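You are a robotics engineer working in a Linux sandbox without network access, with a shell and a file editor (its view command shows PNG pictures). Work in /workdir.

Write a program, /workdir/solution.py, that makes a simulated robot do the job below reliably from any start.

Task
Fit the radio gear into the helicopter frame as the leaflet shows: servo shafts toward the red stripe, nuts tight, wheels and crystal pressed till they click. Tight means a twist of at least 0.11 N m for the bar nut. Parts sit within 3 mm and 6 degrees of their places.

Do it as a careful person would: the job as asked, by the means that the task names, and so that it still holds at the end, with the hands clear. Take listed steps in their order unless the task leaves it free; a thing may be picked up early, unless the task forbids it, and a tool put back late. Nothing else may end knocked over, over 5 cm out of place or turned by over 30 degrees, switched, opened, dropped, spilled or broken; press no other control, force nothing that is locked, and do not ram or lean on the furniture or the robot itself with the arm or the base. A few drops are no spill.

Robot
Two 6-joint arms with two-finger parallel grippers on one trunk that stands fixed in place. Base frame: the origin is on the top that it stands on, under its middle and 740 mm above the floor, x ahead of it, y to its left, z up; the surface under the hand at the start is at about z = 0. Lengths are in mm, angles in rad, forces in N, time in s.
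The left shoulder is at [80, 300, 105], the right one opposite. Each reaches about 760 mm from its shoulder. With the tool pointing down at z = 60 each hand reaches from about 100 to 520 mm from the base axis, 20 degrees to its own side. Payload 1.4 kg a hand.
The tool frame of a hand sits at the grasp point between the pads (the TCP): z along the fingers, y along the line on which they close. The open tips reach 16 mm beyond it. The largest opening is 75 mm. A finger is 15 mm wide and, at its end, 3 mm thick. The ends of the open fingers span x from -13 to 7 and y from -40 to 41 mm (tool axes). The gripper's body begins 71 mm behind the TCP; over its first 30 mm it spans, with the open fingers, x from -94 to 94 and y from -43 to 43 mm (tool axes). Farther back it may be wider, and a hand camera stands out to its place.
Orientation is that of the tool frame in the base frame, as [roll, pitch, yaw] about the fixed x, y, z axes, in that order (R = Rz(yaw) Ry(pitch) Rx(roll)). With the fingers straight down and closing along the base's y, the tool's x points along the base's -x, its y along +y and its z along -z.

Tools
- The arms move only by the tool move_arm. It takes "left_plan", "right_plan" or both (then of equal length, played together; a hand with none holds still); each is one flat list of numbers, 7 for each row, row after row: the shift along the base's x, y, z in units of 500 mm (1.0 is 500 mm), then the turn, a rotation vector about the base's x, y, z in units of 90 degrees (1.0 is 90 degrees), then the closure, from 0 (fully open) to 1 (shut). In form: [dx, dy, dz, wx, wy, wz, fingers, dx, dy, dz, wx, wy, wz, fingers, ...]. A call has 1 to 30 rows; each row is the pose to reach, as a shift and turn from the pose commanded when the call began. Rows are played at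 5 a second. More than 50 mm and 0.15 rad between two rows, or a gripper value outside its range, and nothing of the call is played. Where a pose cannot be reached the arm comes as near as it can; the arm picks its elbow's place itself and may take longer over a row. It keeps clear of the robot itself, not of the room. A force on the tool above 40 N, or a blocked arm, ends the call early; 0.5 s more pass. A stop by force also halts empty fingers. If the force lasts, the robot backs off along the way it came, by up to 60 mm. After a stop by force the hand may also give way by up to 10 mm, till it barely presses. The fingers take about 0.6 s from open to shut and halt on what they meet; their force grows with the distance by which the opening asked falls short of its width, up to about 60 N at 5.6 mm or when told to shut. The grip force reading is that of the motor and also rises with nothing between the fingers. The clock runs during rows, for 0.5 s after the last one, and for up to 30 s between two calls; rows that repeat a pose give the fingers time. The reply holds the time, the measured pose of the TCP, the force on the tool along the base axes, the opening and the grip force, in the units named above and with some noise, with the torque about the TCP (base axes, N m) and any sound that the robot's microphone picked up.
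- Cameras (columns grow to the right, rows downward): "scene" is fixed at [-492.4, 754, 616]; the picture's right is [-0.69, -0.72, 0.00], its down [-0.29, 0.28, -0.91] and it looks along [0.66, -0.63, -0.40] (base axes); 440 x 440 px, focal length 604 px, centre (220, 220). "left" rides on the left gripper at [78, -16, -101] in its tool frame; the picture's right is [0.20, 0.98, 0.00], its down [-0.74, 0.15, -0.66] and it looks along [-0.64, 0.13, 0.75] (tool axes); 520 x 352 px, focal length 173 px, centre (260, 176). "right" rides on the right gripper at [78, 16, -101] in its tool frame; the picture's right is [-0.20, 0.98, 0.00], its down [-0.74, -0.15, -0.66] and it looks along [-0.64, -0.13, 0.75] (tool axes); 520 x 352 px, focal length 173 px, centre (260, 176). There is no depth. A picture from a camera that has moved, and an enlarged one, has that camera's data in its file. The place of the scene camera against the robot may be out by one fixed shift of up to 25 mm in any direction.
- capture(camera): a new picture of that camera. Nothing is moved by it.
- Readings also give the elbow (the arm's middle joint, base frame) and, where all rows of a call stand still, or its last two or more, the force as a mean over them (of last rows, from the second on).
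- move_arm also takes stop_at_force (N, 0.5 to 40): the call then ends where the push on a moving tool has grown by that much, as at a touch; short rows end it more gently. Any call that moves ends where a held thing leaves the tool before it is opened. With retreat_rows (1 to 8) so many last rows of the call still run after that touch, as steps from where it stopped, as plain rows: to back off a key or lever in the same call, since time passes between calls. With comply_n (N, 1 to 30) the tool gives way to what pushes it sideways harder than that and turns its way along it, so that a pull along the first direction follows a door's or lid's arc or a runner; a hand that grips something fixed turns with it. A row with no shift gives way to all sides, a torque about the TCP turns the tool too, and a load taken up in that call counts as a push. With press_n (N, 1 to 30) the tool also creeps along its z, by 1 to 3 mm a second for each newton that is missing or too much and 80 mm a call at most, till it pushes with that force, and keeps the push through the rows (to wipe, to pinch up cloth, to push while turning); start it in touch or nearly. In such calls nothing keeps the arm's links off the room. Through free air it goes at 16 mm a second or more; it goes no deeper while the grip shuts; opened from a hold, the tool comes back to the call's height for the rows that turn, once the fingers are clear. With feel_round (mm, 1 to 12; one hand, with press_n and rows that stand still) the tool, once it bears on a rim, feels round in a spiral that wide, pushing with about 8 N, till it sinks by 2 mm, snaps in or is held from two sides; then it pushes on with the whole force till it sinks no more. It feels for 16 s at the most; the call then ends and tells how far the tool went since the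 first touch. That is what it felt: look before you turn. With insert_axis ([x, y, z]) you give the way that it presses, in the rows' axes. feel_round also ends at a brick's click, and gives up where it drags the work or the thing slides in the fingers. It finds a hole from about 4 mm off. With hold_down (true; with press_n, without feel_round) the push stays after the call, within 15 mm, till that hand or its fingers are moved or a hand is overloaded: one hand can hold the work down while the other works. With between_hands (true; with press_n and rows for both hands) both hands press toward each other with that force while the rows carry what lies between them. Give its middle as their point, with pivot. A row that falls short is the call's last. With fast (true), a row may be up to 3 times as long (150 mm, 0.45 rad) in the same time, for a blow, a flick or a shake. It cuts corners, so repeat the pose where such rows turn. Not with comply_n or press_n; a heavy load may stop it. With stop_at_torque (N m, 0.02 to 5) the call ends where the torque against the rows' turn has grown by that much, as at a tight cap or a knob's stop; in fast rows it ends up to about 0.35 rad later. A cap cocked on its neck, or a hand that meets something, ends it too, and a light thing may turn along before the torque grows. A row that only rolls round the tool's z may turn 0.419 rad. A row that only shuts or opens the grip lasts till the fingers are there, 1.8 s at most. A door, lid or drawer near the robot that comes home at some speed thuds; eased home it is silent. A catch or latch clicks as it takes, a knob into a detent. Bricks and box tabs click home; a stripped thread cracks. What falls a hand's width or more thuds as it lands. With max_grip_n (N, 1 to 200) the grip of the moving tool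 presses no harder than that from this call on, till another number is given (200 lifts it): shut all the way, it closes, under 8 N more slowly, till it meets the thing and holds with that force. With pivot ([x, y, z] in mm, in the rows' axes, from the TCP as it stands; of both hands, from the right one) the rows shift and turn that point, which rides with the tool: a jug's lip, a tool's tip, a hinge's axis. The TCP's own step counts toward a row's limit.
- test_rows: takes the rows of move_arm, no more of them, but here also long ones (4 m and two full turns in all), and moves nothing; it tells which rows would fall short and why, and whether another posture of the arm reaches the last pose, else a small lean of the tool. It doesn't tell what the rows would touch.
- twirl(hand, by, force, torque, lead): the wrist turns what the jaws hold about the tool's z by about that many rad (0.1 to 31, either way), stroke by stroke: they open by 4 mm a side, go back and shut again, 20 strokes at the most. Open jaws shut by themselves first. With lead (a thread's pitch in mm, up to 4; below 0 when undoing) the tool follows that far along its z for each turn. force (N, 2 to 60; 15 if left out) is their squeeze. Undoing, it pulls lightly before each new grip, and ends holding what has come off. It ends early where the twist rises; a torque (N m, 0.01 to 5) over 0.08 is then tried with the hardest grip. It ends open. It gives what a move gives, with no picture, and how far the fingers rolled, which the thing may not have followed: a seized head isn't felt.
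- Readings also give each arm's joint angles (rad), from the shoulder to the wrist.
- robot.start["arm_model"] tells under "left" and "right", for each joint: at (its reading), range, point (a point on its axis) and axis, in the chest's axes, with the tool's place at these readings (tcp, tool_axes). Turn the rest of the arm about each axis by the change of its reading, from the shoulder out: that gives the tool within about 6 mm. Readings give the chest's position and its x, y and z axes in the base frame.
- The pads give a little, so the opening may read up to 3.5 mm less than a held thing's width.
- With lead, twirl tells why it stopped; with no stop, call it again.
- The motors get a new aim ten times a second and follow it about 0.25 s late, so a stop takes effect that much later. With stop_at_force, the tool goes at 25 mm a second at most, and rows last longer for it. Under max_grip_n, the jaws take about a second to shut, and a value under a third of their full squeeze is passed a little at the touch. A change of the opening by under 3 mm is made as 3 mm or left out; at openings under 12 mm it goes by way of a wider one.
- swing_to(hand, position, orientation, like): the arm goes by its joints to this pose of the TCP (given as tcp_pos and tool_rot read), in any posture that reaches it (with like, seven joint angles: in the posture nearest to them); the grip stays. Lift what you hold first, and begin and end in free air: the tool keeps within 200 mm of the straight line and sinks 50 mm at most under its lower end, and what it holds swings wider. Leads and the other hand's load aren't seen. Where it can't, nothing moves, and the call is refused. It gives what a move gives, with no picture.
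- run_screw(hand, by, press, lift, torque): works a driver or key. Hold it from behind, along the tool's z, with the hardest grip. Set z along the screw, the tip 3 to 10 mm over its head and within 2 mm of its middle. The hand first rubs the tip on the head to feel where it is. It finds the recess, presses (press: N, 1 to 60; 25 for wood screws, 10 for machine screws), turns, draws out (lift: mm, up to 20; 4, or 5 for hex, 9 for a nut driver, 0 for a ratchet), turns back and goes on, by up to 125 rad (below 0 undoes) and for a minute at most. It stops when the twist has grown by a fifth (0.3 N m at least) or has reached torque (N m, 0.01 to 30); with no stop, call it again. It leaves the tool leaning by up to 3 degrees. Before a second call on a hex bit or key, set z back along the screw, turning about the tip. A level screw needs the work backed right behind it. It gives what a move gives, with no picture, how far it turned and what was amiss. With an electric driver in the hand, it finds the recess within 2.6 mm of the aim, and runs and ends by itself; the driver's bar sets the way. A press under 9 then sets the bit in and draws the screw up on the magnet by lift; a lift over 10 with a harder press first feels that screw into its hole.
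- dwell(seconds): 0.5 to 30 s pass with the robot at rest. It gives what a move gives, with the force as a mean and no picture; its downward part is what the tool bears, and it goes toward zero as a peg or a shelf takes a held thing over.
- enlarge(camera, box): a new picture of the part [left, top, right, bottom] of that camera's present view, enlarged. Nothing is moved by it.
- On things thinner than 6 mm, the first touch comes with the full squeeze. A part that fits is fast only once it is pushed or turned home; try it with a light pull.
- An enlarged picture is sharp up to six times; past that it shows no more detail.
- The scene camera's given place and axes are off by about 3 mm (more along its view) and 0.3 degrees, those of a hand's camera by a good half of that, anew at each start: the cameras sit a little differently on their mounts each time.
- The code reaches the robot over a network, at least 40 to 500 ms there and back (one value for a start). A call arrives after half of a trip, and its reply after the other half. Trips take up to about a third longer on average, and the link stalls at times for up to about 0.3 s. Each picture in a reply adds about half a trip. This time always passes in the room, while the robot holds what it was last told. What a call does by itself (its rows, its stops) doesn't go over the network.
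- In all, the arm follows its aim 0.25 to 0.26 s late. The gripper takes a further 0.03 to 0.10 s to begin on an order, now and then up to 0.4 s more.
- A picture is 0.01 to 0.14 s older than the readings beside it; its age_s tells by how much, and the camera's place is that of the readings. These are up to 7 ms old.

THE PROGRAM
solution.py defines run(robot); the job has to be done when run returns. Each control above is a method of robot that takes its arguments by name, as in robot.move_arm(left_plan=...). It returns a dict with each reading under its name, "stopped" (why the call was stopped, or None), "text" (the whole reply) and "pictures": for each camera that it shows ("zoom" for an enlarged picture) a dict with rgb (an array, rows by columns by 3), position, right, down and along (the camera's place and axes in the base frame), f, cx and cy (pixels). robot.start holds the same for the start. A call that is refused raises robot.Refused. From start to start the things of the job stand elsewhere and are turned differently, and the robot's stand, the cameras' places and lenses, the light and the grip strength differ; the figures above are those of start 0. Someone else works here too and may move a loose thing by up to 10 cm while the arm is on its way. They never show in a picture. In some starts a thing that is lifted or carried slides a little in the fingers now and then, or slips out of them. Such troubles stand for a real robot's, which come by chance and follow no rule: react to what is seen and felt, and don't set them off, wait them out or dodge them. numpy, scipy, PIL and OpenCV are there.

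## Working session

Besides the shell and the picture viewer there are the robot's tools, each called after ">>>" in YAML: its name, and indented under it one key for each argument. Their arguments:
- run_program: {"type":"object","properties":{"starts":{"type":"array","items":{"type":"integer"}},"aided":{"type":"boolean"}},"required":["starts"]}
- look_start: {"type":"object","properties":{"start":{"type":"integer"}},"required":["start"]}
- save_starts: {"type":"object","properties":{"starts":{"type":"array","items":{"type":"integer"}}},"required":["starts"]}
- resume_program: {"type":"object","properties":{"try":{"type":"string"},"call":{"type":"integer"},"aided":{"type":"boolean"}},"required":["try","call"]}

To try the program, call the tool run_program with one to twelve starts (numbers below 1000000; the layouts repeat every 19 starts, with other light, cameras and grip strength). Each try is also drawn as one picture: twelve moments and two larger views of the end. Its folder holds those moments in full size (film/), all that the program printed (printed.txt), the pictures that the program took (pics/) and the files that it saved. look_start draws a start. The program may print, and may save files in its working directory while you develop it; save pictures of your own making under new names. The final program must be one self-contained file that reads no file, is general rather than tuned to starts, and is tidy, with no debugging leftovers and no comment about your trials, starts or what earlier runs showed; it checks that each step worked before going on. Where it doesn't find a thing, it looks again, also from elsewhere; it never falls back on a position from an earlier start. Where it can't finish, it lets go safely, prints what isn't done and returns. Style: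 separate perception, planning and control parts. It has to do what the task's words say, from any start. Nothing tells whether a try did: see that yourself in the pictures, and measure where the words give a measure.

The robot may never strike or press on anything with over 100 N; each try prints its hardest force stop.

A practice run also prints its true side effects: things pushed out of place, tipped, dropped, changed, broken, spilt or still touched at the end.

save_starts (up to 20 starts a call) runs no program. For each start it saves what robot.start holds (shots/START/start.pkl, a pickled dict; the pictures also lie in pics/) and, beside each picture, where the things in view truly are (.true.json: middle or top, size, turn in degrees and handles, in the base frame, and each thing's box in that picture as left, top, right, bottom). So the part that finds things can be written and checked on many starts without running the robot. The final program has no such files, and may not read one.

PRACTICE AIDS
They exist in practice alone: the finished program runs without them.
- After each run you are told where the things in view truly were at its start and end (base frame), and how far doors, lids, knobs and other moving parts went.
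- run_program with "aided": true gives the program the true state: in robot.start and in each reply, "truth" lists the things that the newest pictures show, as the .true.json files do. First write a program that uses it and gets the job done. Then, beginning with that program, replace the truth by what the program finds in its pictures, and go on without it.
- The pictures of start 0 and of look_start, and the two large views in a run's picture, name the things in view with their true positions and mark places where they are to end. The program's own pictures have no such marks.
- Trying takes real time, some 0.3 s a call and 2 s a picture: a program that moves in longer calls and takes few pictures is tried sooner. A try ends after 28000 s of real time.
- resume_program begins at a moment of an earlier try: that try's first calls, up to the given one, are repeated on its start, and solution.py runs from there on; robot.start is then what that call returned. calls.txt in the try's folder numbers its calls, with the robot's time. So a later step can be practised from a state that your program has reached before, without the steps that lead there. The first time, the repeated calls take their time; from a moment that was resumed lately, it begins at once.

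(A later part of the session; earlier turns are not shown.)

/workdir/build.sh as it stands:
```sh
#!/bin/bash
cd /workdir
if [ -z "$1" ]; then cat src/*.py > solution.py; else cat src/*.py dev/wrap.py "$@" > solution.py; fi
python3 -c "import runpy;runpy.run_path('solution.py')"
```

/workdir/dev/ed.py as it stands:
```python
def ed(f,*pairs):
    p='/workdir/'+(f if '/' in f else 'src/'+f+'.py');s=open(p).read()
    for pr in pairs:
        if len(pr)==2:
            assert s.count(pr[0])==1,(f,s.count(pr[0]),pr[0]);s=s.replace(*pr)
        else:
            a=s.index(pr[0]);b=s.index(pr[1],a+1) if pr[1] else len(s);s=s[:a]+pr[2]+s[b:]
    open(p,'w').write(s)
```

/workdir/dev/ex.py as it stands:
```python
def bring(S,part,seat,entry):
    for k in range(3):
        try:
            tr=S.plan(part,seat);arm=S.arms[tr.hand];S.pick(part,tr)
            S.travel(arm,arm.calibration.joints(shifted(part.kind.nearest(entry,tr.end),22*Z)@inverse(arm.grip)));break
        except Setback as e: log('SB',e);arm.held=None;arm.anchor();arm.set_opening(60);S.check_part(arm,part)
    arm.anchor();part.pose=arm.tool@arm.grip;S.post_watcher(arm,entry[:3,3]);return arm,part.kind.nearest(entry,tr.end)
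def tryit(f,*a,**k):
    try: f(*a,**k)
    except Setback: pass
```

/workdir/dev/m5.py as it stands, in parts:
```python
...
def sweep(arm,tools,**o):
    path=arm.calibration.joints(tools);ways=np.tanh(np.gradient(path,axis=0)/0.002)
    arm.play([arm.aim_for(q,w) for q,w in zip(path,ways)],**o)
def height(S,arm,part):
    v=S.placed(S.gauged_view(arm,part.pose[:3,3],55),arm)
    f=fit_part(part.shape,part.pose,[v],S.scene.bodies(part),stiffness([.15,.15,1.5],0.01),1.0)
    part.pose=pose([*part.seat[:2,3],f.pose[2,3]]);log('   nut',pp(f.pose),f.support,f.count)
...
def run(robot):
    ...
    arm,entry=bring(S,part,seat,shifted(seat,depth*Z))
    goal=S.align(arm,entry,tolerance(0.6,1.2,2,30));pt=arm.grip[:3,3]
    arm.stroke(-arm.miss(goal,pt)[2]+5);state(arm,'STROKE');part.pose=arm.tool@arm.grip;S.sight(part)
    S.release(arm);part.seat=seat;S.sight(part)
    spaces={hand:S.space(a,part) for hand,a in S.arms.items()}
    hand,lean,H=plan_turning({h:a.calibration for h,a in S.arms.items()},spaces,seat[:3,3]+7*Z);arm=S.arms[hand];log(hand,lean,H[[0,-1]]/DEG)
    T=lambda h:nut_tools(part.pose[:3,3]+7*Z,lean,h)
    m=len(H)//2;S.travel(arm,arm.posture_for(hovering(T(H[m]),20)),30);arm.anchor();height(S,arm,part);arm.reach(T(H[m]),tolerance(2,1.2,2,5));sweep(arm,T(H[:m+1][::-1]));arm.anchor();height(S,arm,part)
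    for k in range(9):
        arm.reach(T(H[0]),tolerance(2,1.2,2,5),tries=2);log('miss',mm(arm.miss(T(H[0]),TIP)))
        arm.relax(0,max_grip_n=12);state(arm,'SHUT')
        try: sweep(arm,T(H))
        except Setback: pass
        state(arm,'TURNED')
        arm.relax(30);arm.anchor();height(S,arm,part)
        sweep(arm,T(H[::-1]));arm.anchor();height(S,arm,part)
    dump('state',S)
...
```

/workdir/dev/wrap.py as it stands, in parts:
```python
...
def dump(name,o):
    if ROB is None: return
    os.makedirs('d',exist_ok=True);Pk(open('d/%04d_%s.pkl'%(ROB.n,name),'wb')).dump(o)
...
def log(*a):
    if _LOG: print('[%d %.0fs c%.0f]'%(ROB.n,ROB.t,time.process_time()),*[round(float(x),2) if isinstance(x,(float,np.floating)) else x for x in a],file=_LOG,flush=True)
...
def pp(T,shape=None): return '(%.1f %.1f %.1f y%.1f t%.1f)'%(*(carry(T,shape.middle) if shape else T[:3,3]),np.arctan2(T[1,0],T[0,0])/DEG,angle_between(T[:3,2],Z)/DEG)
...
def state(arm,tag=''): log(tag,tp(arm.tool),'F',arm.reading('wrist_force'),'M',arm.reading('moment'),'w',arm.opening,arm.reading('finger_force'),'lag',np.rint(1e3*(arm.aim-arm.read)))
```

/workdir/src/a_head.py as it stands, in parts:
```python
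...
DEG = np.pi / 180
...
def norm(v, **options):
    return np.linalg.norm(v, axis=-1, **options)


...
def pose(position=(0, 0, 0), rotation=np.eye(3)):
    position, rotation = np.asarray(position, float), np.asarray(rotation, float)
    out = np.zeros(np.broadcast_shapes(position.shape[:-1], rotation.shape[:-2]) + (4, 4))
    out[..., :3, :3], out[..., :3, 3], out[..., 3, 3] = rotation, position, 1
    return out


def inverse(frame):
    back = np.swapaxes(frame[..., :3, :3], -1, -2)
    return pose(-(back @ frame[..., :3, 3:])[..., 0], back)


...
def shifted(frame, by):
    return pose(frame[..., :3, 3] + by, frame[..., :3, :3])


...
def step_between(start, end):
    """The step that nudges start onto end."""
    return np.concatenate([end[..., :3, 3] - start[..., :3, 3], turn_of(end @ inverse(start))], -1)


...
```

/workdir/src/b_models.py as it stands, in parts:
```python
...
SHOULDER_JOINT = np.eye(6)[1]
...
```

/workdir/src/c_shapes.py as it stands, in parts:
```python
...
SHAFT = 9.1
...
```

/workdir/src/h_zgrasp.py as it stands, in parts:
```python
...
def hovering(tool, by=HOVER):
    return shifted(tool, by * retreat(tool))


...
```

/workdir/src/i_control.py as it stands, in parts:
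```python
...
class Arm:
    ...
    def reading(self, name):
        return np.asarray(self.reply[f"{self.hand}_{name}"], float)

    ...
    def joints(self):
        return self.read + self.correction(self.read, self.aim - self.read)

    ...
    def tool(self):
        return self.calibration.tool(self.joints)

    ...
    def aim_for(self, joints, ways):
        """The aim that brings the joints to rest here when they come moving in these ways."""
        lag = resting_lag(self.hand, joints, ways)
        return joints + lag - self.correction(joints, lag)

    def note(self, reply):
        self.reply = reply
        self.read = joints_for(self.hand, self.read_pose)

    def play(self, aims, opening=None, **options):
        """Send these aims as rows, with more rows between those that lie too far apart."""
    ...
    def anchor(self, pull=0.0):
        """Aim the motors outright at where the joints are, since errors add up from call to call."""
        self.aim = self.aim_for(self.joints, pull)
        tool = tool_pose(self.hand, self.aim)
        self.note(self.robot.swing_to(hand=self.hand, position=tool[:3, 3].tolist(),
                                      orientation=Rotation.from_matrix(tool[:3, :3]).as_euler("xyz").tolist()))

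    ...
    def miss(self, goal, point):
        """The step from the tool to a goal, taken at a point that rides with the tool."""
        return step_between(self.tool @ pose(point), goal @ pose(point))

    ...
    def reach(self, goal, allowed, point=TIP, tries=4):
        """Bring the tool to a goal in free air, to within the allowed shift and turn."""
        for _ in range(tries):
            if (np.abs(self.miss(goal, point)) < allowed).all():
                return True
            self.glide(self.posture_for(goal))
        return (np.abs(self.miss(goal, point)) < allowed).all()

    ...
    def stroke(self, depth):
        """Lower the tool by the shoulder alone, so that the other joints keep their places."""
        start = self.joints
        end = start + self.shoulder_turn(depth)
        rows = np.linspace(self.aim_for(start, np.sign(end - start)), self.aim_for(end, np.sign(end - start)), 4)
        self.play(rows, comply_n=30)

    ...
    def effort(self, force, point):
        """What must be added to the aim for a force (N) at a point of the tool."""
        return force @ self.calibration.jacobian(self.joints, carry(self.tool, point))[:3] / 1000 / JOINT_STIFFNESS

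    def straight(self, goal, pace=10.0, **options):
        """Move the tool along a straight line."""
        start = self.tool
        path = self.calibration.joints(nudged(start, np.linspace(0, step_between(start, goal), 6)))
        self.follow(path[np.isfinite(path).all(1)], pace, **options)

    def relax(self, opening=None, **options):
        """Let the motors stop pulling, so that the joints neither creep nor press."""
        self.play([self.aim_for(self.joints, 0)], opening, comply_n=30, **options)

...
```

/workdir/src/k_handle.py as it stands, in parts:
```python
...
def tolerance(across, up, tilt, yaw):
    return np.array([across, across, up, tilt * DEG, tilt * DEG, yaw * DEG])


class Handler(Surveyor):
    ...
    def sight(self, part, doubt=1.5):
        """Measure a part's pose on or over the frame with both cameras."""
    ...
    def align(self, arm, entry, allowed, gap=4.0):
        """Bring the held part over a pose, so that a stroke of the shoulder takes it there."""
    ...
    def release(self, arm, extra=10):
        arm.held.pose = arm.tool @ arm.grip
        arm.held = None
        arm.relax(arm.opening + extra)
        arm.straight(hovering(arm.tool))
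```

```bash
cd /workdir && ./lg | grep -v -e gauge -e glide -e sight | cut -c1-150
```

```text
[550 1284s] plan nut ('right', True, (0.93), [0.0, 0.0, 8.0], 17.7, '(-123 -129 30 h-60 l-22)', '(29 -64 89 h-75 l-23)', '(27.5 -60.0 70.5 y-75.0 t0.0
[555 1298s] locate nut 1 (-126.4 -124.5 17.6 y-60.5 t0.0) sup 0.76 agr 0.78 sh 1.00 m 1.03 True
[560 1308s] grip nut w 15.8 [-1.86 -0.31 1.06 -0.22 0.4 -0.09] 0.76 58
[566 1319s] align 25.46 [-2.17 -0.2 0.02 1.86 -3.03 0.2 ]
[570 1326s] align 3.27 [-0.82 -0.42 0. 0.37 -0.19 0.27]
[575 1342s] align 3.03 [-0.15 -0.36 0. 0.31 -0.35 0.28]
[576 1346s] STROKE (27 -64 93 h-75 l-22) F [-4.4 -2.2 0.3] M [ 0.02 -0.07 0.03] w 15.8 27.1 lag [ 1. 30. -15. 5. -2. 3.]
[582 1352s] right 0.35 [-240. -390.]
[586 1364s] nut (27.3 -60.1 75.4 y-75.3 t1.2) 0.8 100
[590 1374s] nut (28.6 -59.7 74.5 y-0.1 t1.0) 0.86 101
[592 1383s] miss [-0.13 0.55 0.05 0.26 -0.08 0.15]
[593 1385s] SHUT (29 -64 92 h120 l20) F [-0.2 0.5 0.2] M [0. 0.01 0.01] w 17.3 12.6 lag [-0. -7. -1. -3. 1. 0.]
[594 1391s] TURNED (23 -58 92 h-28 l19) F [-3.3 -4.1 -0.4] M [0.01 0.04 0.05] w 16.6 8.7 lag [ 5. 26. -27. 21. 25. 42.]
[597 1394s] nut (27.5 -60.0 74.9 y0.0 t0.5) 0.81 101
[600 1403s] nut (27.5 -60.0 74.6 y-0.0 t1.1) 0.87 101
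[600 1403s] miss [ 0.42 -0.46 -0.84 -0.09 -0.01 0.43]
[601 1405s] SHUT (27 -62 93 h120 l20) F [-3. -1.2 0.3] M [ 0.02 -0.01 0. ] w 17.3 14.7 lag [ -2. 3. -18. 9. 1. -2.]
[602 1412s] TURNED (23 -58 93 h-28 l19) F [-3.5 -3.7 0.2] M [0.02 0.01 0.03] w 17.3 14.4 lag [ 5. 25. -22. 17. 26. 39.]
[605 1415s] nut (27.5 -60.1 74.5 y-0.0 t0.6) 0.82 101
[608 1423s] nut (28.3 -59.8 73.4 y-0.1 t0.8) 0.87 101
[610 1432s] miss [-1.17 0.07 -2.17 -0.13 0.45 0.07]
[611 1434s] SHUT (29 -65 92 h120 l20) F [1.4 0.7 0. ] M [ 0.02 0.04 -0.02] w 17.3 11.7 lag [ 0. -10. 3. -10. 1. -1.]
[612 1441s] TURNED (22 -58 92 h-28 l19) F [-2.8 -4.2 0.6] M [0. 0.06 0.05] w 17.3 12.2 lag [ 4. 21. -13. 8. 25. 40.]
[615 1444s] nut (27.4 -60.2 74.1 y-0.0 t0.3) 0.8 101
[618 1452s] nut (28.5 -59.7 72.3 y-0.1 t0.5) 0.87 101
[619 1457s] miss [ 1.86 0.14 0.23 0.04 -0.25 -0. ]
[620 1459s] SHUT (27 -63 89 h120 l20) F [ 0.9 0.9 -1. ] M [-0.03 0.04 -0.03] w 18.4 0.5 lag [-1. -9. -0. -1. -2. -1.]
[621 1465s] TURNED (24 -59 88 h-28 l20) F [-2.2 -4.2 -0.2] M [-0.02 0.06 0.07] w 16.6 13.2 lag [ 6. 28. -35. 29. 19. 41.]
[624 1468s] nut (27.4 -60.2 73.7 y-0.1 t0.2) 0.81 101
[627 1476s] nut (28.0 -60.0 72.4 y-0.0 t0.8) 0.87 101
[628 1481s] miss [-0.36 0.38 -0.43 0.09 0.16 0.04]
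[629 1483s] SHUT (29 -65 90 h120 l20) F [ 0.1 -0.1 0.2] M [0.01 0.04 0.04] w 17.3 14.2 lag [ 1. -10. 5. -10. 0. 1.]
[630 1490s] TURNED (24 -59 90 h-28 l20) F [-4.4 -3.4 1. ] M [0.03 0.03 0.01] w 16.2 10.1 lag [ 5. 21. -18. 14. 20. 41.]
[633 1493s] nut (27.4 -60.1 73.4 y-0.0 t0.6) 0.81 101
[636 1501s] nut (28.2 -59.8 72.2 y-0.1 t0.9) 0.88 101
[637 1506s] miss [ 1.7 0.6 0.05 0.07 -0.2 0.02]
[638 1508s] SHUT (28 -63 89 h120 l20) F [-0.5 0.4 -0.7] M [-0.02 0.01 -0.01] w 17.3 15.1 lag [-1. -7. -2. 3. -4. -1.]
[639 1514s] TURNED (23 -58 89 h-29 l19) F [-3.7 -3.3 0. ] M [0.09 0.01 0.05] w 16.9 13.3 lag [ 5. 27. -29. 21. 24. 31.]
[642 1517s] nut (27.4 -60.2 73.0 y-0.1 t0.6) 0.85 101
[645 1526s] nut (28.3 -59.8 71.4 y-0.1 t0.5) 0.85 101
[647 1536s] miss [ 0.04 1.35 0.29 0. -0. 0.07]
[648 1537s] SHUT (29 -65 88 h120 l20) F [-1.5 -0.8 -0.1] M [ 0.03 -0.04 0.02] w 18.0 0.9 lag [ 1. -9. 3. -4. 0. -0.]
[649 1543s] TURNED (22 -58 88 h-28 l19) F [-2.8 -3.2 0.1] M [0. 0.07 0.03] w 17.3 12.6 lag [ 5. 20. -19. 14. 27. 41.]
[652 1546s] nut (27.4 -60.3 72.7 y-0.1 t0.6) 0.82 101
[655 1554s] nut (28.0 -60.0 71.6 y-0.1 t0.9) 0.89 101
[657 1564s] miss [ 0.83 0.83 1.49 0.48 -0.35 0.06]
[658 1565s] SHUT (29 -64 88 h120 l20) F [-1.3 -0.3 0.1] M [ 0.02 -0.02 -0.01] w 16.6 18.1 lag [ 1. -6. -2. 0. 0. -2.]
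[659 1572s] TURNED (22 -57 87 h-28 l19) F [-3. -2.7 -0.5] M [0.05 0.07 0.05] w 16.6 12.5 lag [ 3. 19. -20. 14. 27. 36.]
[662 1574s] nut (27.3 -60.2 72.2 y0.0 t0.1) 0.78 101
[665 1583s] nut (28.2 -59.9 70.6 y-0.0 t1.0) 0.89 101
[667 1592s] miss [-0.24 0.19 0.75 0.04 0.07 0.12]
[668 1594s] SHUT (29 -65 87 h120 l20) F [ 1.3 0.7 -0.3] M [-0.02 0.09 0. ] w 17.3 10.4 lag [ 1. -7. -1. -6. -0. 1.]
[669 1600s] TURNED (23 -58 87 h-28 l19) F [-2.6 -4.2 -0.1] M [ 0.06 -0.01 0.04] w 17.3 9.8 lag [ 6. 18. -15. 9. 27. 39.]
[672 1603s] nut (27.2 -60.1 71.9 y-0.0 t0.3) 0.8 101
[675 1611s] nut (28.2 -59.9 70.5 y-0.1 t0.8) 0.88 101
[679 1625s] SHUT (27 -64 87 h90 l20) F [5. 2.7 0.9] M [0.02 0.04 0.02] w 16.6 16.4 lag [ 5. -30. 7. -11. 11. 7.]
[680 1626s] T0 (27 -64 87 h89 l20) F [4.2 2.9 0.9] M [0.02 0. 0.08] w 16.6 16.1 lag [ 6. -29. 5. -10. 13. 14.]
[681 1628s] T1 (27 -64 87 h88 l20) F [ 3.2 1.4 -0.1] M [ 0.06 -0.02 0.01] w 16.6 16.4 lag [ 6. -31. 9. -13. 12. 13.]
[682 1630s] T2 (27 -64 87 h87 l20) F [4.3 1.7 0.1] M [0.04 0.06 0.04] w 16.6 17.2 lag [ 6. -32. 10. -14. 11. 10.]
[683 1632s] T3 (27 -64 87 h87 l20) F [3.8 2.6 1.2] M [0.02 0.01 0.08] w 16.6 16.1 lag [ 6. -30. 8. -13. 13. 18.]
[684 1633s] T4 (27 -64 87 h86 l20) F [3.6 2.5 1.8] M [ 0.04 -0.02 0.06] w 16.6 16.6 lag [ 5. -32. 10. -14. 9. 12.]
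[685 1635s] T5 (26 -64 87 h85 l20) F [3.4 2.1 1.2] M [0.03 0. 0.09] w 16.6 16.1 lag [ 5. -33. 12. -16. 10. 11.]
[686 1637s] T6 (26 -64 87 h84 l20) F [3.7 2.6 0.6] M [-0.01 -0.05 0.03] w 16.2 16.0 lag [ 6. -31. 9. -14. 11. 15.]
[687 1638s] T7 (26 -64 87 h83 l20) F [3.5 2.5 1. ] M [0.04 0. 0.09] w 16.2 15.5 lag [ 5. -29. 7. -12. 9. 13.]
[688 1640s] T8 (26 -64 87 h82 l20) F [ 3.8 2.1 -0.1] M [0.06 0.05 0.06] w 16.2 15.8 lag [ 4. -32. 11. -15. 6. 13.]
[689 1642s] T9 (26 -64 87 h81 l20) F [4.8 1.6 0.5] M [0.06 0.1 0.07] w 16.2 16.3 lag [ 4. -27. 4. -8. 6. 8.]
[692 1644s] nut (27.5 -60.1 72.3 y-0.0 t1.0) 0.86 101
[697 1657s] SHUT (26 -64 90 h90 l20) F [3.7 2.1 1.8] M [0. 0.05 0.05] w 15.8 34.0 lag [ 4. -30. 11. -16. 12. 5.]
[698 1658s] T0 (26 -64 90 h89 l20) F [4.4 2.3 2.6] M [-0.03 0.01 0.04] w 15.8 33.5 lag [ 5. -31. 13. -19. 13. 12.]
[699 1660s] T1 (26 -64 90 h88 l20) F [4. 1.7 2.5] M [-0.08 0.06 0.07] w 15.8 34.0 lag [ 6. -30. 12. -18. 14. 10.]
[700 1662s] T2 (26 -64 90 h88 l20) F [3.7 2.6 1.1] M [-0.07 0.1 0.04] w 15.8 33.5 lag [ 6. -33. 16. -22. 17. 16.]
[701 1663s] T3 (26 -64 90 h87 l20) F [4.5 2.6 2.4] M [-0.04 0.09 0.03] w 15.8 33.5 lag [ 6. -30. 12. -17. 16. 13.]
[702 1665s] T4 (26 -64 90 h85 l20) F [4.9 2.2 2.4] M [-0.01 0.15 0.06] w 15.8 33.5 lag [ 5. -28. 8. -13. 13. 6.]
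[703 1667s] T5 (26 -64 90 h85 l20) F [4.1 1.7 1.6] M [0.04 0. 0.03] w 15.8 33.4 lag [ 6. -30. 11. -17. 15. 14.]
[704 1668s] T6 (26 -64 90 h84 l20) F [4.2 2.6 1.1] M [0.07 0. 0.07] w 15.8 33.2 lag [ 6. -29. 10. -17. 15. 13.]
[705 1670s] T7 (26 -64 90 h83 l20) F [3.7 2.8 1.1] M [0.06 0.01 0.01] w 15.8 32.9 lag [ 6. -30. 12. -18. 15. 12.]
[706 1672s] T8 (25 -64 90 h82 l20) F [ 2.4 2. -0.2] M [-0.06 0.03 0.02] w 15.8 33.0 lag [ 5. -25. 4. -12. 14. 11.]
[707 1674s] T9 (25 -64 90 h81 l20) F [2. 1.7 0.2] M [0.04 0.06 0.03] w 15.8 33.0 lag [ 4. -27. 7. -14. 12. 10.]
[710 1676s] nut (27.5 -60.1 72.4 y-0.0 t1.0) 0.87 101
[715 1689s] SHUT (26 -64 89 h90 l20) F [ 2.4 0.7 -0.7] M [ 0.05 0.07 -0.01] w 16.2 60.0 lag [ 5. -31. 10. -16. 14. 7.]
[716 1691s] T0 (26 -64 89 h89 l20) F [4.4 3.5 1.7] M [ 0.03 -0.02 0.06] w 16.2 60.0 lag [ 5. -32. 11. -17. 12. 13.]
[717 1692s] T1 (26 -64 89 h88 l20) F [4.2 2.5 1.6] M [ 0.04 -0.01 0.1 ] w 16.2 60.2 lag [ 5. -34. 15. -20. 12. 8.]
[718 1694s] T2 (26 -64 89 h88 l20) F [2.7 2.9 0.5] M [ 0.03 -0.03 0. ] w 16.2 59.9 lag [ 6. -36. 20. -25. 15. 15.]
[719 1696s] T3 (26 -64 89 h87 l20) F [3.6 3.6 1.3] M [ 0.04 -0.04 0.02] w 16.2 60.4 lag [ 6. -38. 22. -26. 14. 12.]
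[720 1697s] T4 (26 -64 89 h86 l20) F [ 4.1 2.5 -1.6] M [ 0. -0.01 -0.03] w 15.8 60.0 lag [ 5. -37. 21. -25. 11. 10.]
[721 1699s] T5 (25 -64 89 h85 l20) F [ 3.3 1.9 -1.3] M [-0.06 0.12 0.04] w 15.8 60.2 lag [ 5. -32. 13. -19. 13. 11.]
[722 1701s] T6 (25 -64 89 h84 l20) F [3.3 2.1 0.2] M [0.07 0. 0.02] w 15.8 59.7 lag [ 5. -33. 14. -21. 13. 14.]
[723 1702s] T7 (26 -64 89 h83 l20) F [3.2 1.3 1.8] M [ 0.06 -0.06 0.09] w 15.8 59.9 lag [ 5. -35. 17. -23. 13. 12.]
[724 1704s] T8 (25 -64 89 h82 l20) F [3.4 2.4 0.4] M [ 0.06 -0.05 0.04] w 15.8 59.7 lag [ 6. -36. 19. -25. 14. 13.]
[725 1706s] T9 (25 -64 89 h81 l20) F [3.9 2.4 0.8] M [-0.06 0.15 0.08] w 15.8 60.0 lag [ 5. -36. 20. -25. 13. 7.]
[728 1708s] nut (27.4 -60.1 72.4 y0.0 t1.0) 0.87 101
[730 1713s] end
```

```bash
cd /workdir && python3 - <<'EOF'
import sys;sys.path.insert(0,'dev')
from ed import ed
ed('dev/m5.py',("    for k in range(9):","",'''    def M(tag):
        R=[robot.dwell(seconds=0.5) for _ in range(2)];arm.note(R[-1])
        log(tag,'h %.2f'%(np.arctan2(-arm.tool[0,1],arm.tool[1,1])/DEG),'Mz',[r[arm.hand+'_moment'][2] for r in R],'F',arm.reading('mean force'),'lag',np.rint(1e3*(arm.aim-arm.read)),arm.opening)
    for k in range(16):
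        arm.reach(T(H[0]),tolerance(3,2,2,5),tries=2)
        arm.relax(0,max_grip_n=12)
        tryit(sweep,arm,T(H),stop_at_torque=0.12)
        if k>11: M('TURNED')
        h=np.argmin(norm(step_between(T(H),arm.tool)[:,3:]))
        arm.relax(30);arm.anchor();height(S,arm,part)
        sweep(arm,T(H[:max(h+1,2)][::-1]));arm.anchor()
    dump('state',S)
    for force in (12,30,60):
        arm.reach(T(H[0]),tolerance(2,1.2,2,5),tries=2);sweep(arm,T(H[:6]));arm.anchor()
        arm.relax(0,max_grip_n=force);M('SHUT')
        for k in range(12):
            path=arm.calibration.joints(T(H[5]-np.array([k,k+1])**1.5*0.012));tryit(arm.play,[arm.aim_for(path[1],np.sign(path[1]-path[0]))]*3)
            M('T%d'%k)
        arm.relax(30);arm.anchor();height(S,arm,part);sweep(arm,T(H[:9][::-1]));arm.anchor()
    sweep(arm,T(H[:m]));arm.straight(hovering(arm.tool,20))
    break
  for part,y in zip(K('wheel'),(0,-40)):
    seat=pose((SHAFT,y,64.5));depth=5.5
    arm,entry=bring(S,part,seat,shifted(seat,depth*Z))
    goal=S.align(arm,entry,tolerance(0.5,1.2,2,30));pt=arm.grip[:3,3]
    arm.stroke(-arm.miss(goal,pt)[2]+4);state(arm,'STROKE');part.pose=arm.tool@arm.grip;S.sight(part);log('wheel',pp(part.pose))
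    q=arm.joints
    for F in (5,10,15,20,25,30):
        tryit(arm.play,np.linspace(arm.aim,arm.aim_for(q,SHOULDER_JOINT)+arm.effort(-F*Z,pt),5)[[1,2,3,4,4,4]]);state(arm,'P%d'%F);S.sight(part);log('wheel',pp(part.pose))
    arm.play(np.linspace(arm.aim,arm.aim_for(arm.joints,0),4));arm.grip=inverse(arm.tool)@part.pose
    S.release(arm);part.seat=seat;S.sight(part);log('wheel',pp(part.pose))
'''))
EOF
./build.sh dev/ex.py dev/m5.py
```

```text
(no output)
```

>>> resume_program:
  try: "021_start0"
  call: 549

```text
start 0: the program ran to its end; ended at 2266 s after 440 calls; force stops 0; side effects: none; picture: runs/025_start0/film.png
truly, at the start (base frame, mm): servo middle [410.0, -132.0, 34.0], turned -90.0 degrees; servo middle [437.0, -197.0, 34.0], turned -63.0 degrees; servo middle [309.0, -137.0, 34.0], turned -57.0 degrees; servo middle [320.0, -192.0, 34.0], turned -90.0 degrees; clamp bar middle [255.0, 63.0, 20.0], turned -90.0 degrees; clamp bar middle [163.0, 70.0, 20.0], turned 92.0 degrees; flight battery middle [235.0, 282.0, 27.0], turned -23.0 degrees; silver gyro middle [410.0, 278.0, 29.0], turned -90.0 degrees; red receiver middle [301.0, 262.0, 23.0], turned 167.0 degrees; bar nut middle [255.0, -57.0, 18.0], turned -90.0 degrees; bar nut middle [201.0, -104.0, 18.0], turned 119.0 degrees; servo wheel middle [250.0, -112.0, 17.0], turned -90.0 degrees; servo wheel middle [250.0, -167.0, 17.0], turned -90.0 degrees; servo wheel middle [148.0, -126.0, 5.0], turned 153.0 degrees; servo wheel middle [105.0, -38.0, 5.0], turned 30.0 degrees; receiver crystal middle [376.0, 237.0, 15.0], turned -108.0 degrees
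truly, at the end (base frame, mm): servo middle [380.0, -12.0, 48.0], turned -91.0 degrees; servo middle [380.0, 28.0, 48.0], turned -90.0 degrees; servo middle [381.0, 68.0, 48.0], turned -91.0 degrees; servo middle [315.0, -159.0, 22.0], turned 2.0 degrees; clamp bar middle [408.0, 8.0, 62.0], turned -90.0 degrees; clamp bar middle [353.0, 8.0, 63.0], turned 90.0 degrees; flight battery middle [309.0, 257.0, 27.0], turned -42.0 degrees; silver gyro middle [351.0, 132.0, 43.0], turned -90.0 degrees; red receiver middle [409.0, 132.0, 37.0], turned -90.0 degrees; bar nut middle [408.0, 8.0, 76.0], turned -121.0 degrees; bar nut middle [201.0, -104.0, 18.0], turned 119.0 degrees; servo wheel middle [390.0, 68.0, 70.0], turned 165.0 degrees; servo wheel middle [390.0, 28.0, 70.0], turned -91.0 degrees; servo wheel middle [148.0, -126.0, 5.0], turned 153.0 degrees; servo wheel middle [105.0, -38.0, 5.0], turned 30.0 degrees; receiver crystal middle [376.0, 237.0, 15.0], turned -108.0 degrees
```

```bash
cd /workdir && ./lg | grep ' nut (2' | awk '{printf "%s ",$6}'; ./lg | grep -v -e gauge -e glide -e sight -e ' nut (2' | tail -n +7 | cut -d']' -f2- | cut -c1-170
```

```text
75.3 74.8 74.9 74.5 74.1 73.9 73.5 73.0 72.8 72.4 72.0 71.7 71.3 71.1 71.0 70.7 70.3 70.2 70.4 70.3 70.4  align 6.02 [ 0.03 -0.96 0.01 0.03 -0.31 0.07]
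 align 6.6 [-0.51 -0.87 0.01 0.01 -0.34 0.15]
 align 6.23 [-0.11 -0.43 0.01 0.07 -0.46 0.16]
 STROKE (28 -65 93 h-75 l-20) F [-3.2 -2.7 -0.1] M [-0.01 -0.05 0. ] w 15.8 26.8 lag [ 2. 32. -18. 8. -1. 3.]
 right 0.35 [-240. -390.]
 TURNED h -30.01 Mz [0.05, 0.03] F [-3.38 -4.21 0.16] lag [ 3. 25. -19. 8. 19. 10.] 16.2
 TURNED h -30.12 Mz [0.08, 0.05] F [-3.22 -3.94 0.07] lag [ 4. 23. -19. 8. 19. 10.] 16.2
 TURNED h -30.07 Mz [0.06, 0.1] F [-3.25 -4.31 -0.07] lag [ 5. 20. -11. 2. 21. 12.] 16.2
 TURNED h -30.14 Mz [0.06, 0.07] F [-2.85 -4.84 0.05] lag [ 8. 19. -11. 10. 4. 16.] 16.2
 SHUT h 90.44 Mz [0.04, 0.0] F [ 0.44 0.14 -0.07] lag [ 0. -6. -3. -3. -0. 2.] 17.3
 T0 h 89.60 Mz [0.11, 0.1] F [ 3.79 2.12 -0.08] lag [ 6. -33. 15. -22. 11. 17.] 17.3
 T1 h 88.27 Mz [0.08, 0.08] F [3.87 2.3 0.76] lag [ 5. -31. 11. -18. 11. 15.] 17.3
 T2 h 87.01 Mz [0.12, 0.1] F [3.79 2.27 0.86] lag [ 4. -30. 10. -18. 9. 20.] 17.3
 T3 h 84.79 Mz [0.05, 0.06] F [ 2.35 1.6 -0.62] lag [ 4. -29. 8. -15. 9. 15.] 17.3
 T4 h 82.46 Mz [0.07, 0.07] F [4.15 2.58 0.67] lag [ 5. -30. 10. -16. 12. 14.] 17.3
 T5 h 80.22 Mz [0.08, 0.07] F [3.84 2.58 0.73] lag [ 5. -30. 9. -15. 13. 16.] 17.3
 T6 h 77.38 Mz [0.06, 0.04] F [ 2.5 1.65 -0.69] lag [ 5. -29. 8. -15. 11. 13.] 17.3
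 T7 h 74.36 Mz [0.01, 0.0] F [3.77 2.59 0.77] lag [ 4. -30. 10. -13. 8. 9.] 16.9
 T8 h 71.20 Mz [0.06, 0.02] F [ 2.21 1.22 -0.97] lag [ 4. -28. 6. -12. 9. 7.] 16.9
 T9 h 68.13 Mz [0.02, 0.02] F [3.42 2.53 0.72] lag [ 6. -29. 10. -15. 13. 9.] 16.6
 T10 h 64.67 Mz [0.04, -0.01] F [3.02 2.25 0.19] lag [ 5. -29. 11. -15. 11. 8.] 16.6
 T11 h 61.46 Mz [0.07, 0.05] F [3.47 2.38 1.08] lag [ 4. -29. 10. -15. 8. 11.] 16.2
 SHUT h 90.92 Mz [0.03, 0.04] F [1.36 0.94 1.32] lag [ 0. -7. 1. -10. 0. 4.] 16.9
 T0 h 89.70 Mz [0.15, 0.11] F [ 3.48 1.83 -0.45] lag [ 8. -30. 6. -18. 12. 20.] 16.9
 T1 h 88.47 Mz [0.2, 0.13] F [4.18 2.12 0.31] lag [ 5. -30. 8. -19. 7. 19.] 16.9
 T2 h 87.06 Mz [0.19, 0.14] F [ 2.71 2.18 -0.42] lag [ 5. -34. 15. -27. 8. 23.] 17.3
 T3 h 85.14 Mz [0.13, 0.09] F [3.38 2.48 0.66] lag [ 6. -29. 7. -19. 9. 23.] 17.3
 T4 h 83.09 Mz [0.14, 0.12] F [ 3.08 2.03 -0.07] lag [ 5. -32. 11. -22. 10. 25.] 17.3
 T5 h 80.40 Mz [0.15, 0.09] F [3.48 2.01 0.22] lag [ 6. -36. 18. -28. 12. 20.] 17.3
 T6 h 77.43 Mz [0.12, 0.11] F [ 3.23 1.7 -0.47] lag [ 5. -34. 15. -23. 11. 14.] 16.9
 T7 h 74.71 Mz [0.07, 0.07] F [ 2.67 1.56 -1.17] lag [ 4. -29. 6. -15. 10. 15.] 16.9
 T8 h 71.48 Mz [0.01, 0.07] F [3.19 2.38 0.02] lag [ 5. -33. 13. -21. 13. 12.] 16.9
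 T9 h 68.17 Mz [0.05, 0.0] F [4.15 2.62 0.82] lag [ 6. -27. 2. -10. 15. 10.] 16.6
 T10 h 64.56 Mz [0.0, -0.03] F [ 2.74 2.12 -0.38] lag [ 7. -28. 6. -16. 15. 6.] 16.2
 T11 h 61.59 Mz [0.03, 0.06] F [3.61 2.44 0.69] lag [ 7. -31. 12. -22. 17. 14.] 16.2
 SHUT h 90.77 Mz [0.07, 0.1] F [-1.16 -0.98 0.04] lag [-1. -4. -6. -5. 2. 3.] 16.6
 T0 h 90.24 Mz [0.24, 0.22] F [3.75 2.17 0.37] lag [ 6. -31. 12. -21. 16. 27.] 16.6
 T1 h 88.94 Mz [0.22, 0.18] F [4.13 2. 1.1 ] lag [ 6. -31. 13. -23. 14. 26.] 16.6
 T2 h 87.22 Mz [0.25, 0.22] F [3.82 2.05 1.24] lag [ 4. -31. 14. -23. 10. 23.] 16.6
 T3 h 85.65 Mz [0.2, 0.19] F [4.02 2.28 0.92] lag [ 5. -34. 19. -29. 13. 30.] 16.6
 T4 h 83.55 Mz [0.25, 0.22] F [3.75 2.46 1.08] lag [ 5. -34. 19. -30. 12. 31.] 16.6
 T5 h 81.23 Mz [0.3, 0.22] F [4.17 1.9 1.36] lag [ 5. -36. 23. -34. 14. 33.] 16.6
 T6 h 78.89 Mz [0.27, 0.27] F [3.95 1.99 0.93] lag [ 5. -38. 27. -37. 16. 38.] 16.6
 T7 h 75.88 Mz [0.31, 0.29] F [ 3.18 1.39 -0.05] lag [ 5. -29. 11. -23. 16. 34.] 16.6
 T8 h 73.15 Mz [0.35, 0.25] F [3.57 2.41 1.13] lag [ 5. -30. 14. -26. 17. 38.] 16.6
 T9 h 70.13 Mz [0.35, 0.31] F [3.61 2.16 0.74] lag [ 4. -32. 16. -29. 17. 41.] 16.6
 T10 h 66.60 Mz [0.37, 0.34] F [3.82 2.11 0.72] lag [ 4. -33. 18. -30. 16. 37.] 16.6
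 T11 h 63.29 Mz [0.31, 0.3] F [ 3.06 1.78 -0.06] lag [ 4. -27. 8. -20. 16. 40.] 16.6
 plan wheel ('left', True, (0.1), [0.0, 0.0, 6.0], 23, '(-131 -181 29 h-174 l-8)', '(9 1 81 h75 l-7)', '(9.1 0.0 64.5 y75.0 t0.0)')
 locate wheel 1 (-130.0 -179.9 16.4 y-148.4 t0.0) sup 0.93 agr 0.92 sh 1.00 m 2.14 True
 grip wheel w 22.3 [-1.29 0.13 -0.42 -0.27 -0.41 -0.03] 0.88 135
 align 21.48 [ 0.24 0.16 -0. -1.36 -2.5 -0.26]
 align 4.0 [-1.09 -1.17 0.01 0.14 0.14 0.2 ]
 align 5.63 [-1.5 -0.46 0.01 0.22 0.21 0.06]
 align 3.5 [-0.82 -0.81 0. 0.08 -0.06 -0.17]
 align 3.7 [-0.55 -0.22 0. 0.23 -0.06 0. ]
 align 3.58 [-0.01 -0.14 0. 0.3 -0.15 0.03]
 STROKE (8 0 84 h81 l-8) F [-0.8 1.1 -0.5] M [ 0. 0. -0.03] w 22.0 28.9 lag [ 3. 24. -4. -0. 2. 2.]
 wheel (9.0 0.2 67.6 y75.0 t0.5)
 P5 (9 2 83 h81 l-7) F [-0.3 0.4 5.3] M [-0.02 -0.03 0. ] w 22.0 29.2 lag [ -0. 40. 11. 10. -27. 2.]
 wheel (9.0 0.1 66.5 y75.0 t0.5)
 P10 (9 1 83 h81 l-7) F [-1.8 1. 9.5] M [-0.04 -0.04 0.02] w 22.0 28.9 lag [ 1. 61. 28. 17. -54. 2.]
 wheel (9.1 -0.0 66.3 y75.0 t0.5)
 > move_arm heard: snap
 P15 (8 0 82 h81 l-7) F [-1.8 0.1 14.8] M [-0.04 -0.08 0.02] w 22.0 29.3 lag [ 3. 81. 45. 26. -87. 3.]
 wheel (9.1 -0.0 65.3 y75.0 t0.6)
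 P20 (10 1 82 h81 l-7) F [-0.8 1.1 20.9] M [-0.07 -0.06 0.07] w 22.0 29.2 lag [ 1. 103. 62. 35. -115. 4.]
 wheel (9.2 -0.1 65.3 y75.0 t0.7)
 P25 (9 0 82 h81 l-7) F [-0.6 0.2 22.8] M [-0.05 -0.12 0.05] w 22.0 28.8 lag [ 1. 115. 80. 37. -149. 2.]
 wheel (9.3 -0.1 65.3 y75.0 t0.9)
 P30 (9 0 81 h81 l-7) F [ 0.4 -0.1 28.2] M [-0.1 -0.12 0.02] w 22.0 29.5 lag [ 2. 135. 94. 43. -178. 1.]
 wheel (9.4 -0.1 65.2 y75.0 t1.0)
 wheel (9.3 -0.1 65.6 y75.0 t1.1)
 plan wheel ('left', True, (1.17), [0.0, 0.0, 7.5], 23, '(-131 -232 30 h-72 l22)', '(7 -36 82 h-60 l22)', '(9.1 -40.0 64.5 y-60.0 t0.0)')
 locate wheel 1 (-128.9 -236.6 16.5 y-60.2 t0.0) sup 0.86 agr 0.91 sh 1.00 m 1.89 True
 grip wheel w 22.3 [-0.48 0.27 -0.51 -0.95 0.66 0.39] 0.93 135
 align 32.33 [ 1.74 -3.18 0.21 -1.89 -2.32 -0.09]
 align 5.27 [ 1.79 -1.96 0.01 0.23 -0.04 0.16]
 align 5.56 [-0.57 -0.42 0.01 -0.02 0.08 -0.04]
 align 5.54 [-0.08 -0.38 0.01 0.09 -0.03 0.02]
 STROKE (9 -39 84 h-72 l23) F [-1.1 0.9 0.1] M [-0.01 0.01 -0.01] w 22.3 30.0 lag [ 1. 22. -1. -3. 1. 2.]
 wheel (9.1 -39.4 67.9 y-60.1 t0.4)
 P5 (9 -38 83 h-72 l22) F [ 0.8 -0.2 5.3] M [-0.02 0.01 0.01] w 22.3 29.3 lag [-0. 40. 16. 18. -7. 1.]
 wheel (8.9 -39.3 66.8 y-60.0 t0.5)
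 > move_arm heard: snap
 P10 (9 -38 82 h-72 l22) F [-0.2 1.3 11.9] M [-0.02 0. 0.01] w 22.3 30.1 lag [ 0. 63. 32. 38. -12. 2.]
 wheel (8.8 -39.2 65.9 y-60.0 t0.6)
 P15 (9 -39 82 h-72 l22) F [-1. 0.8 15.7] M [-0.03 -0.08 0. ] w 22.3 29.4 lag [ 0. 86. 50. 56. -19. 2.]
 wheel (8.8 -39.2 65.8 y-60.0 t0.6)
 P20 (9 -38 82 h-72 l22) F [-0.7 1.2 20.3] M [-0.05 -0.1 -0.04] w 22.3 29.6 lag [ -1. 112. 65. 73. -26. 3.]
 wheel (8.9 -39.3 65.8 y-60.0 t0.6)
 P25 (9 -38 81 h-72 l22) F [-1.3 0.5 24. ] M [-0.05 -0.11 0. ] w 22.3 29.9 lag [ -1. 127. 82. 88. -34. 4.]
 wheel (9.0 -39.4 65.8 y-60.0 t0.7)
 P30 (9 -38 81 h-72 l22) F [-0.4 -0.3 27.5] M [-0.09 -0.12 0.01] w 22.3 29.2 lag [ 0. 148. 99. 106. -39. 5.]
 wheel (9.1 -39.4 65.8 y-60.0 t0.9)
 wheel (9.3 -39.5 65.8 y-60.0 t0.7)
 end
```

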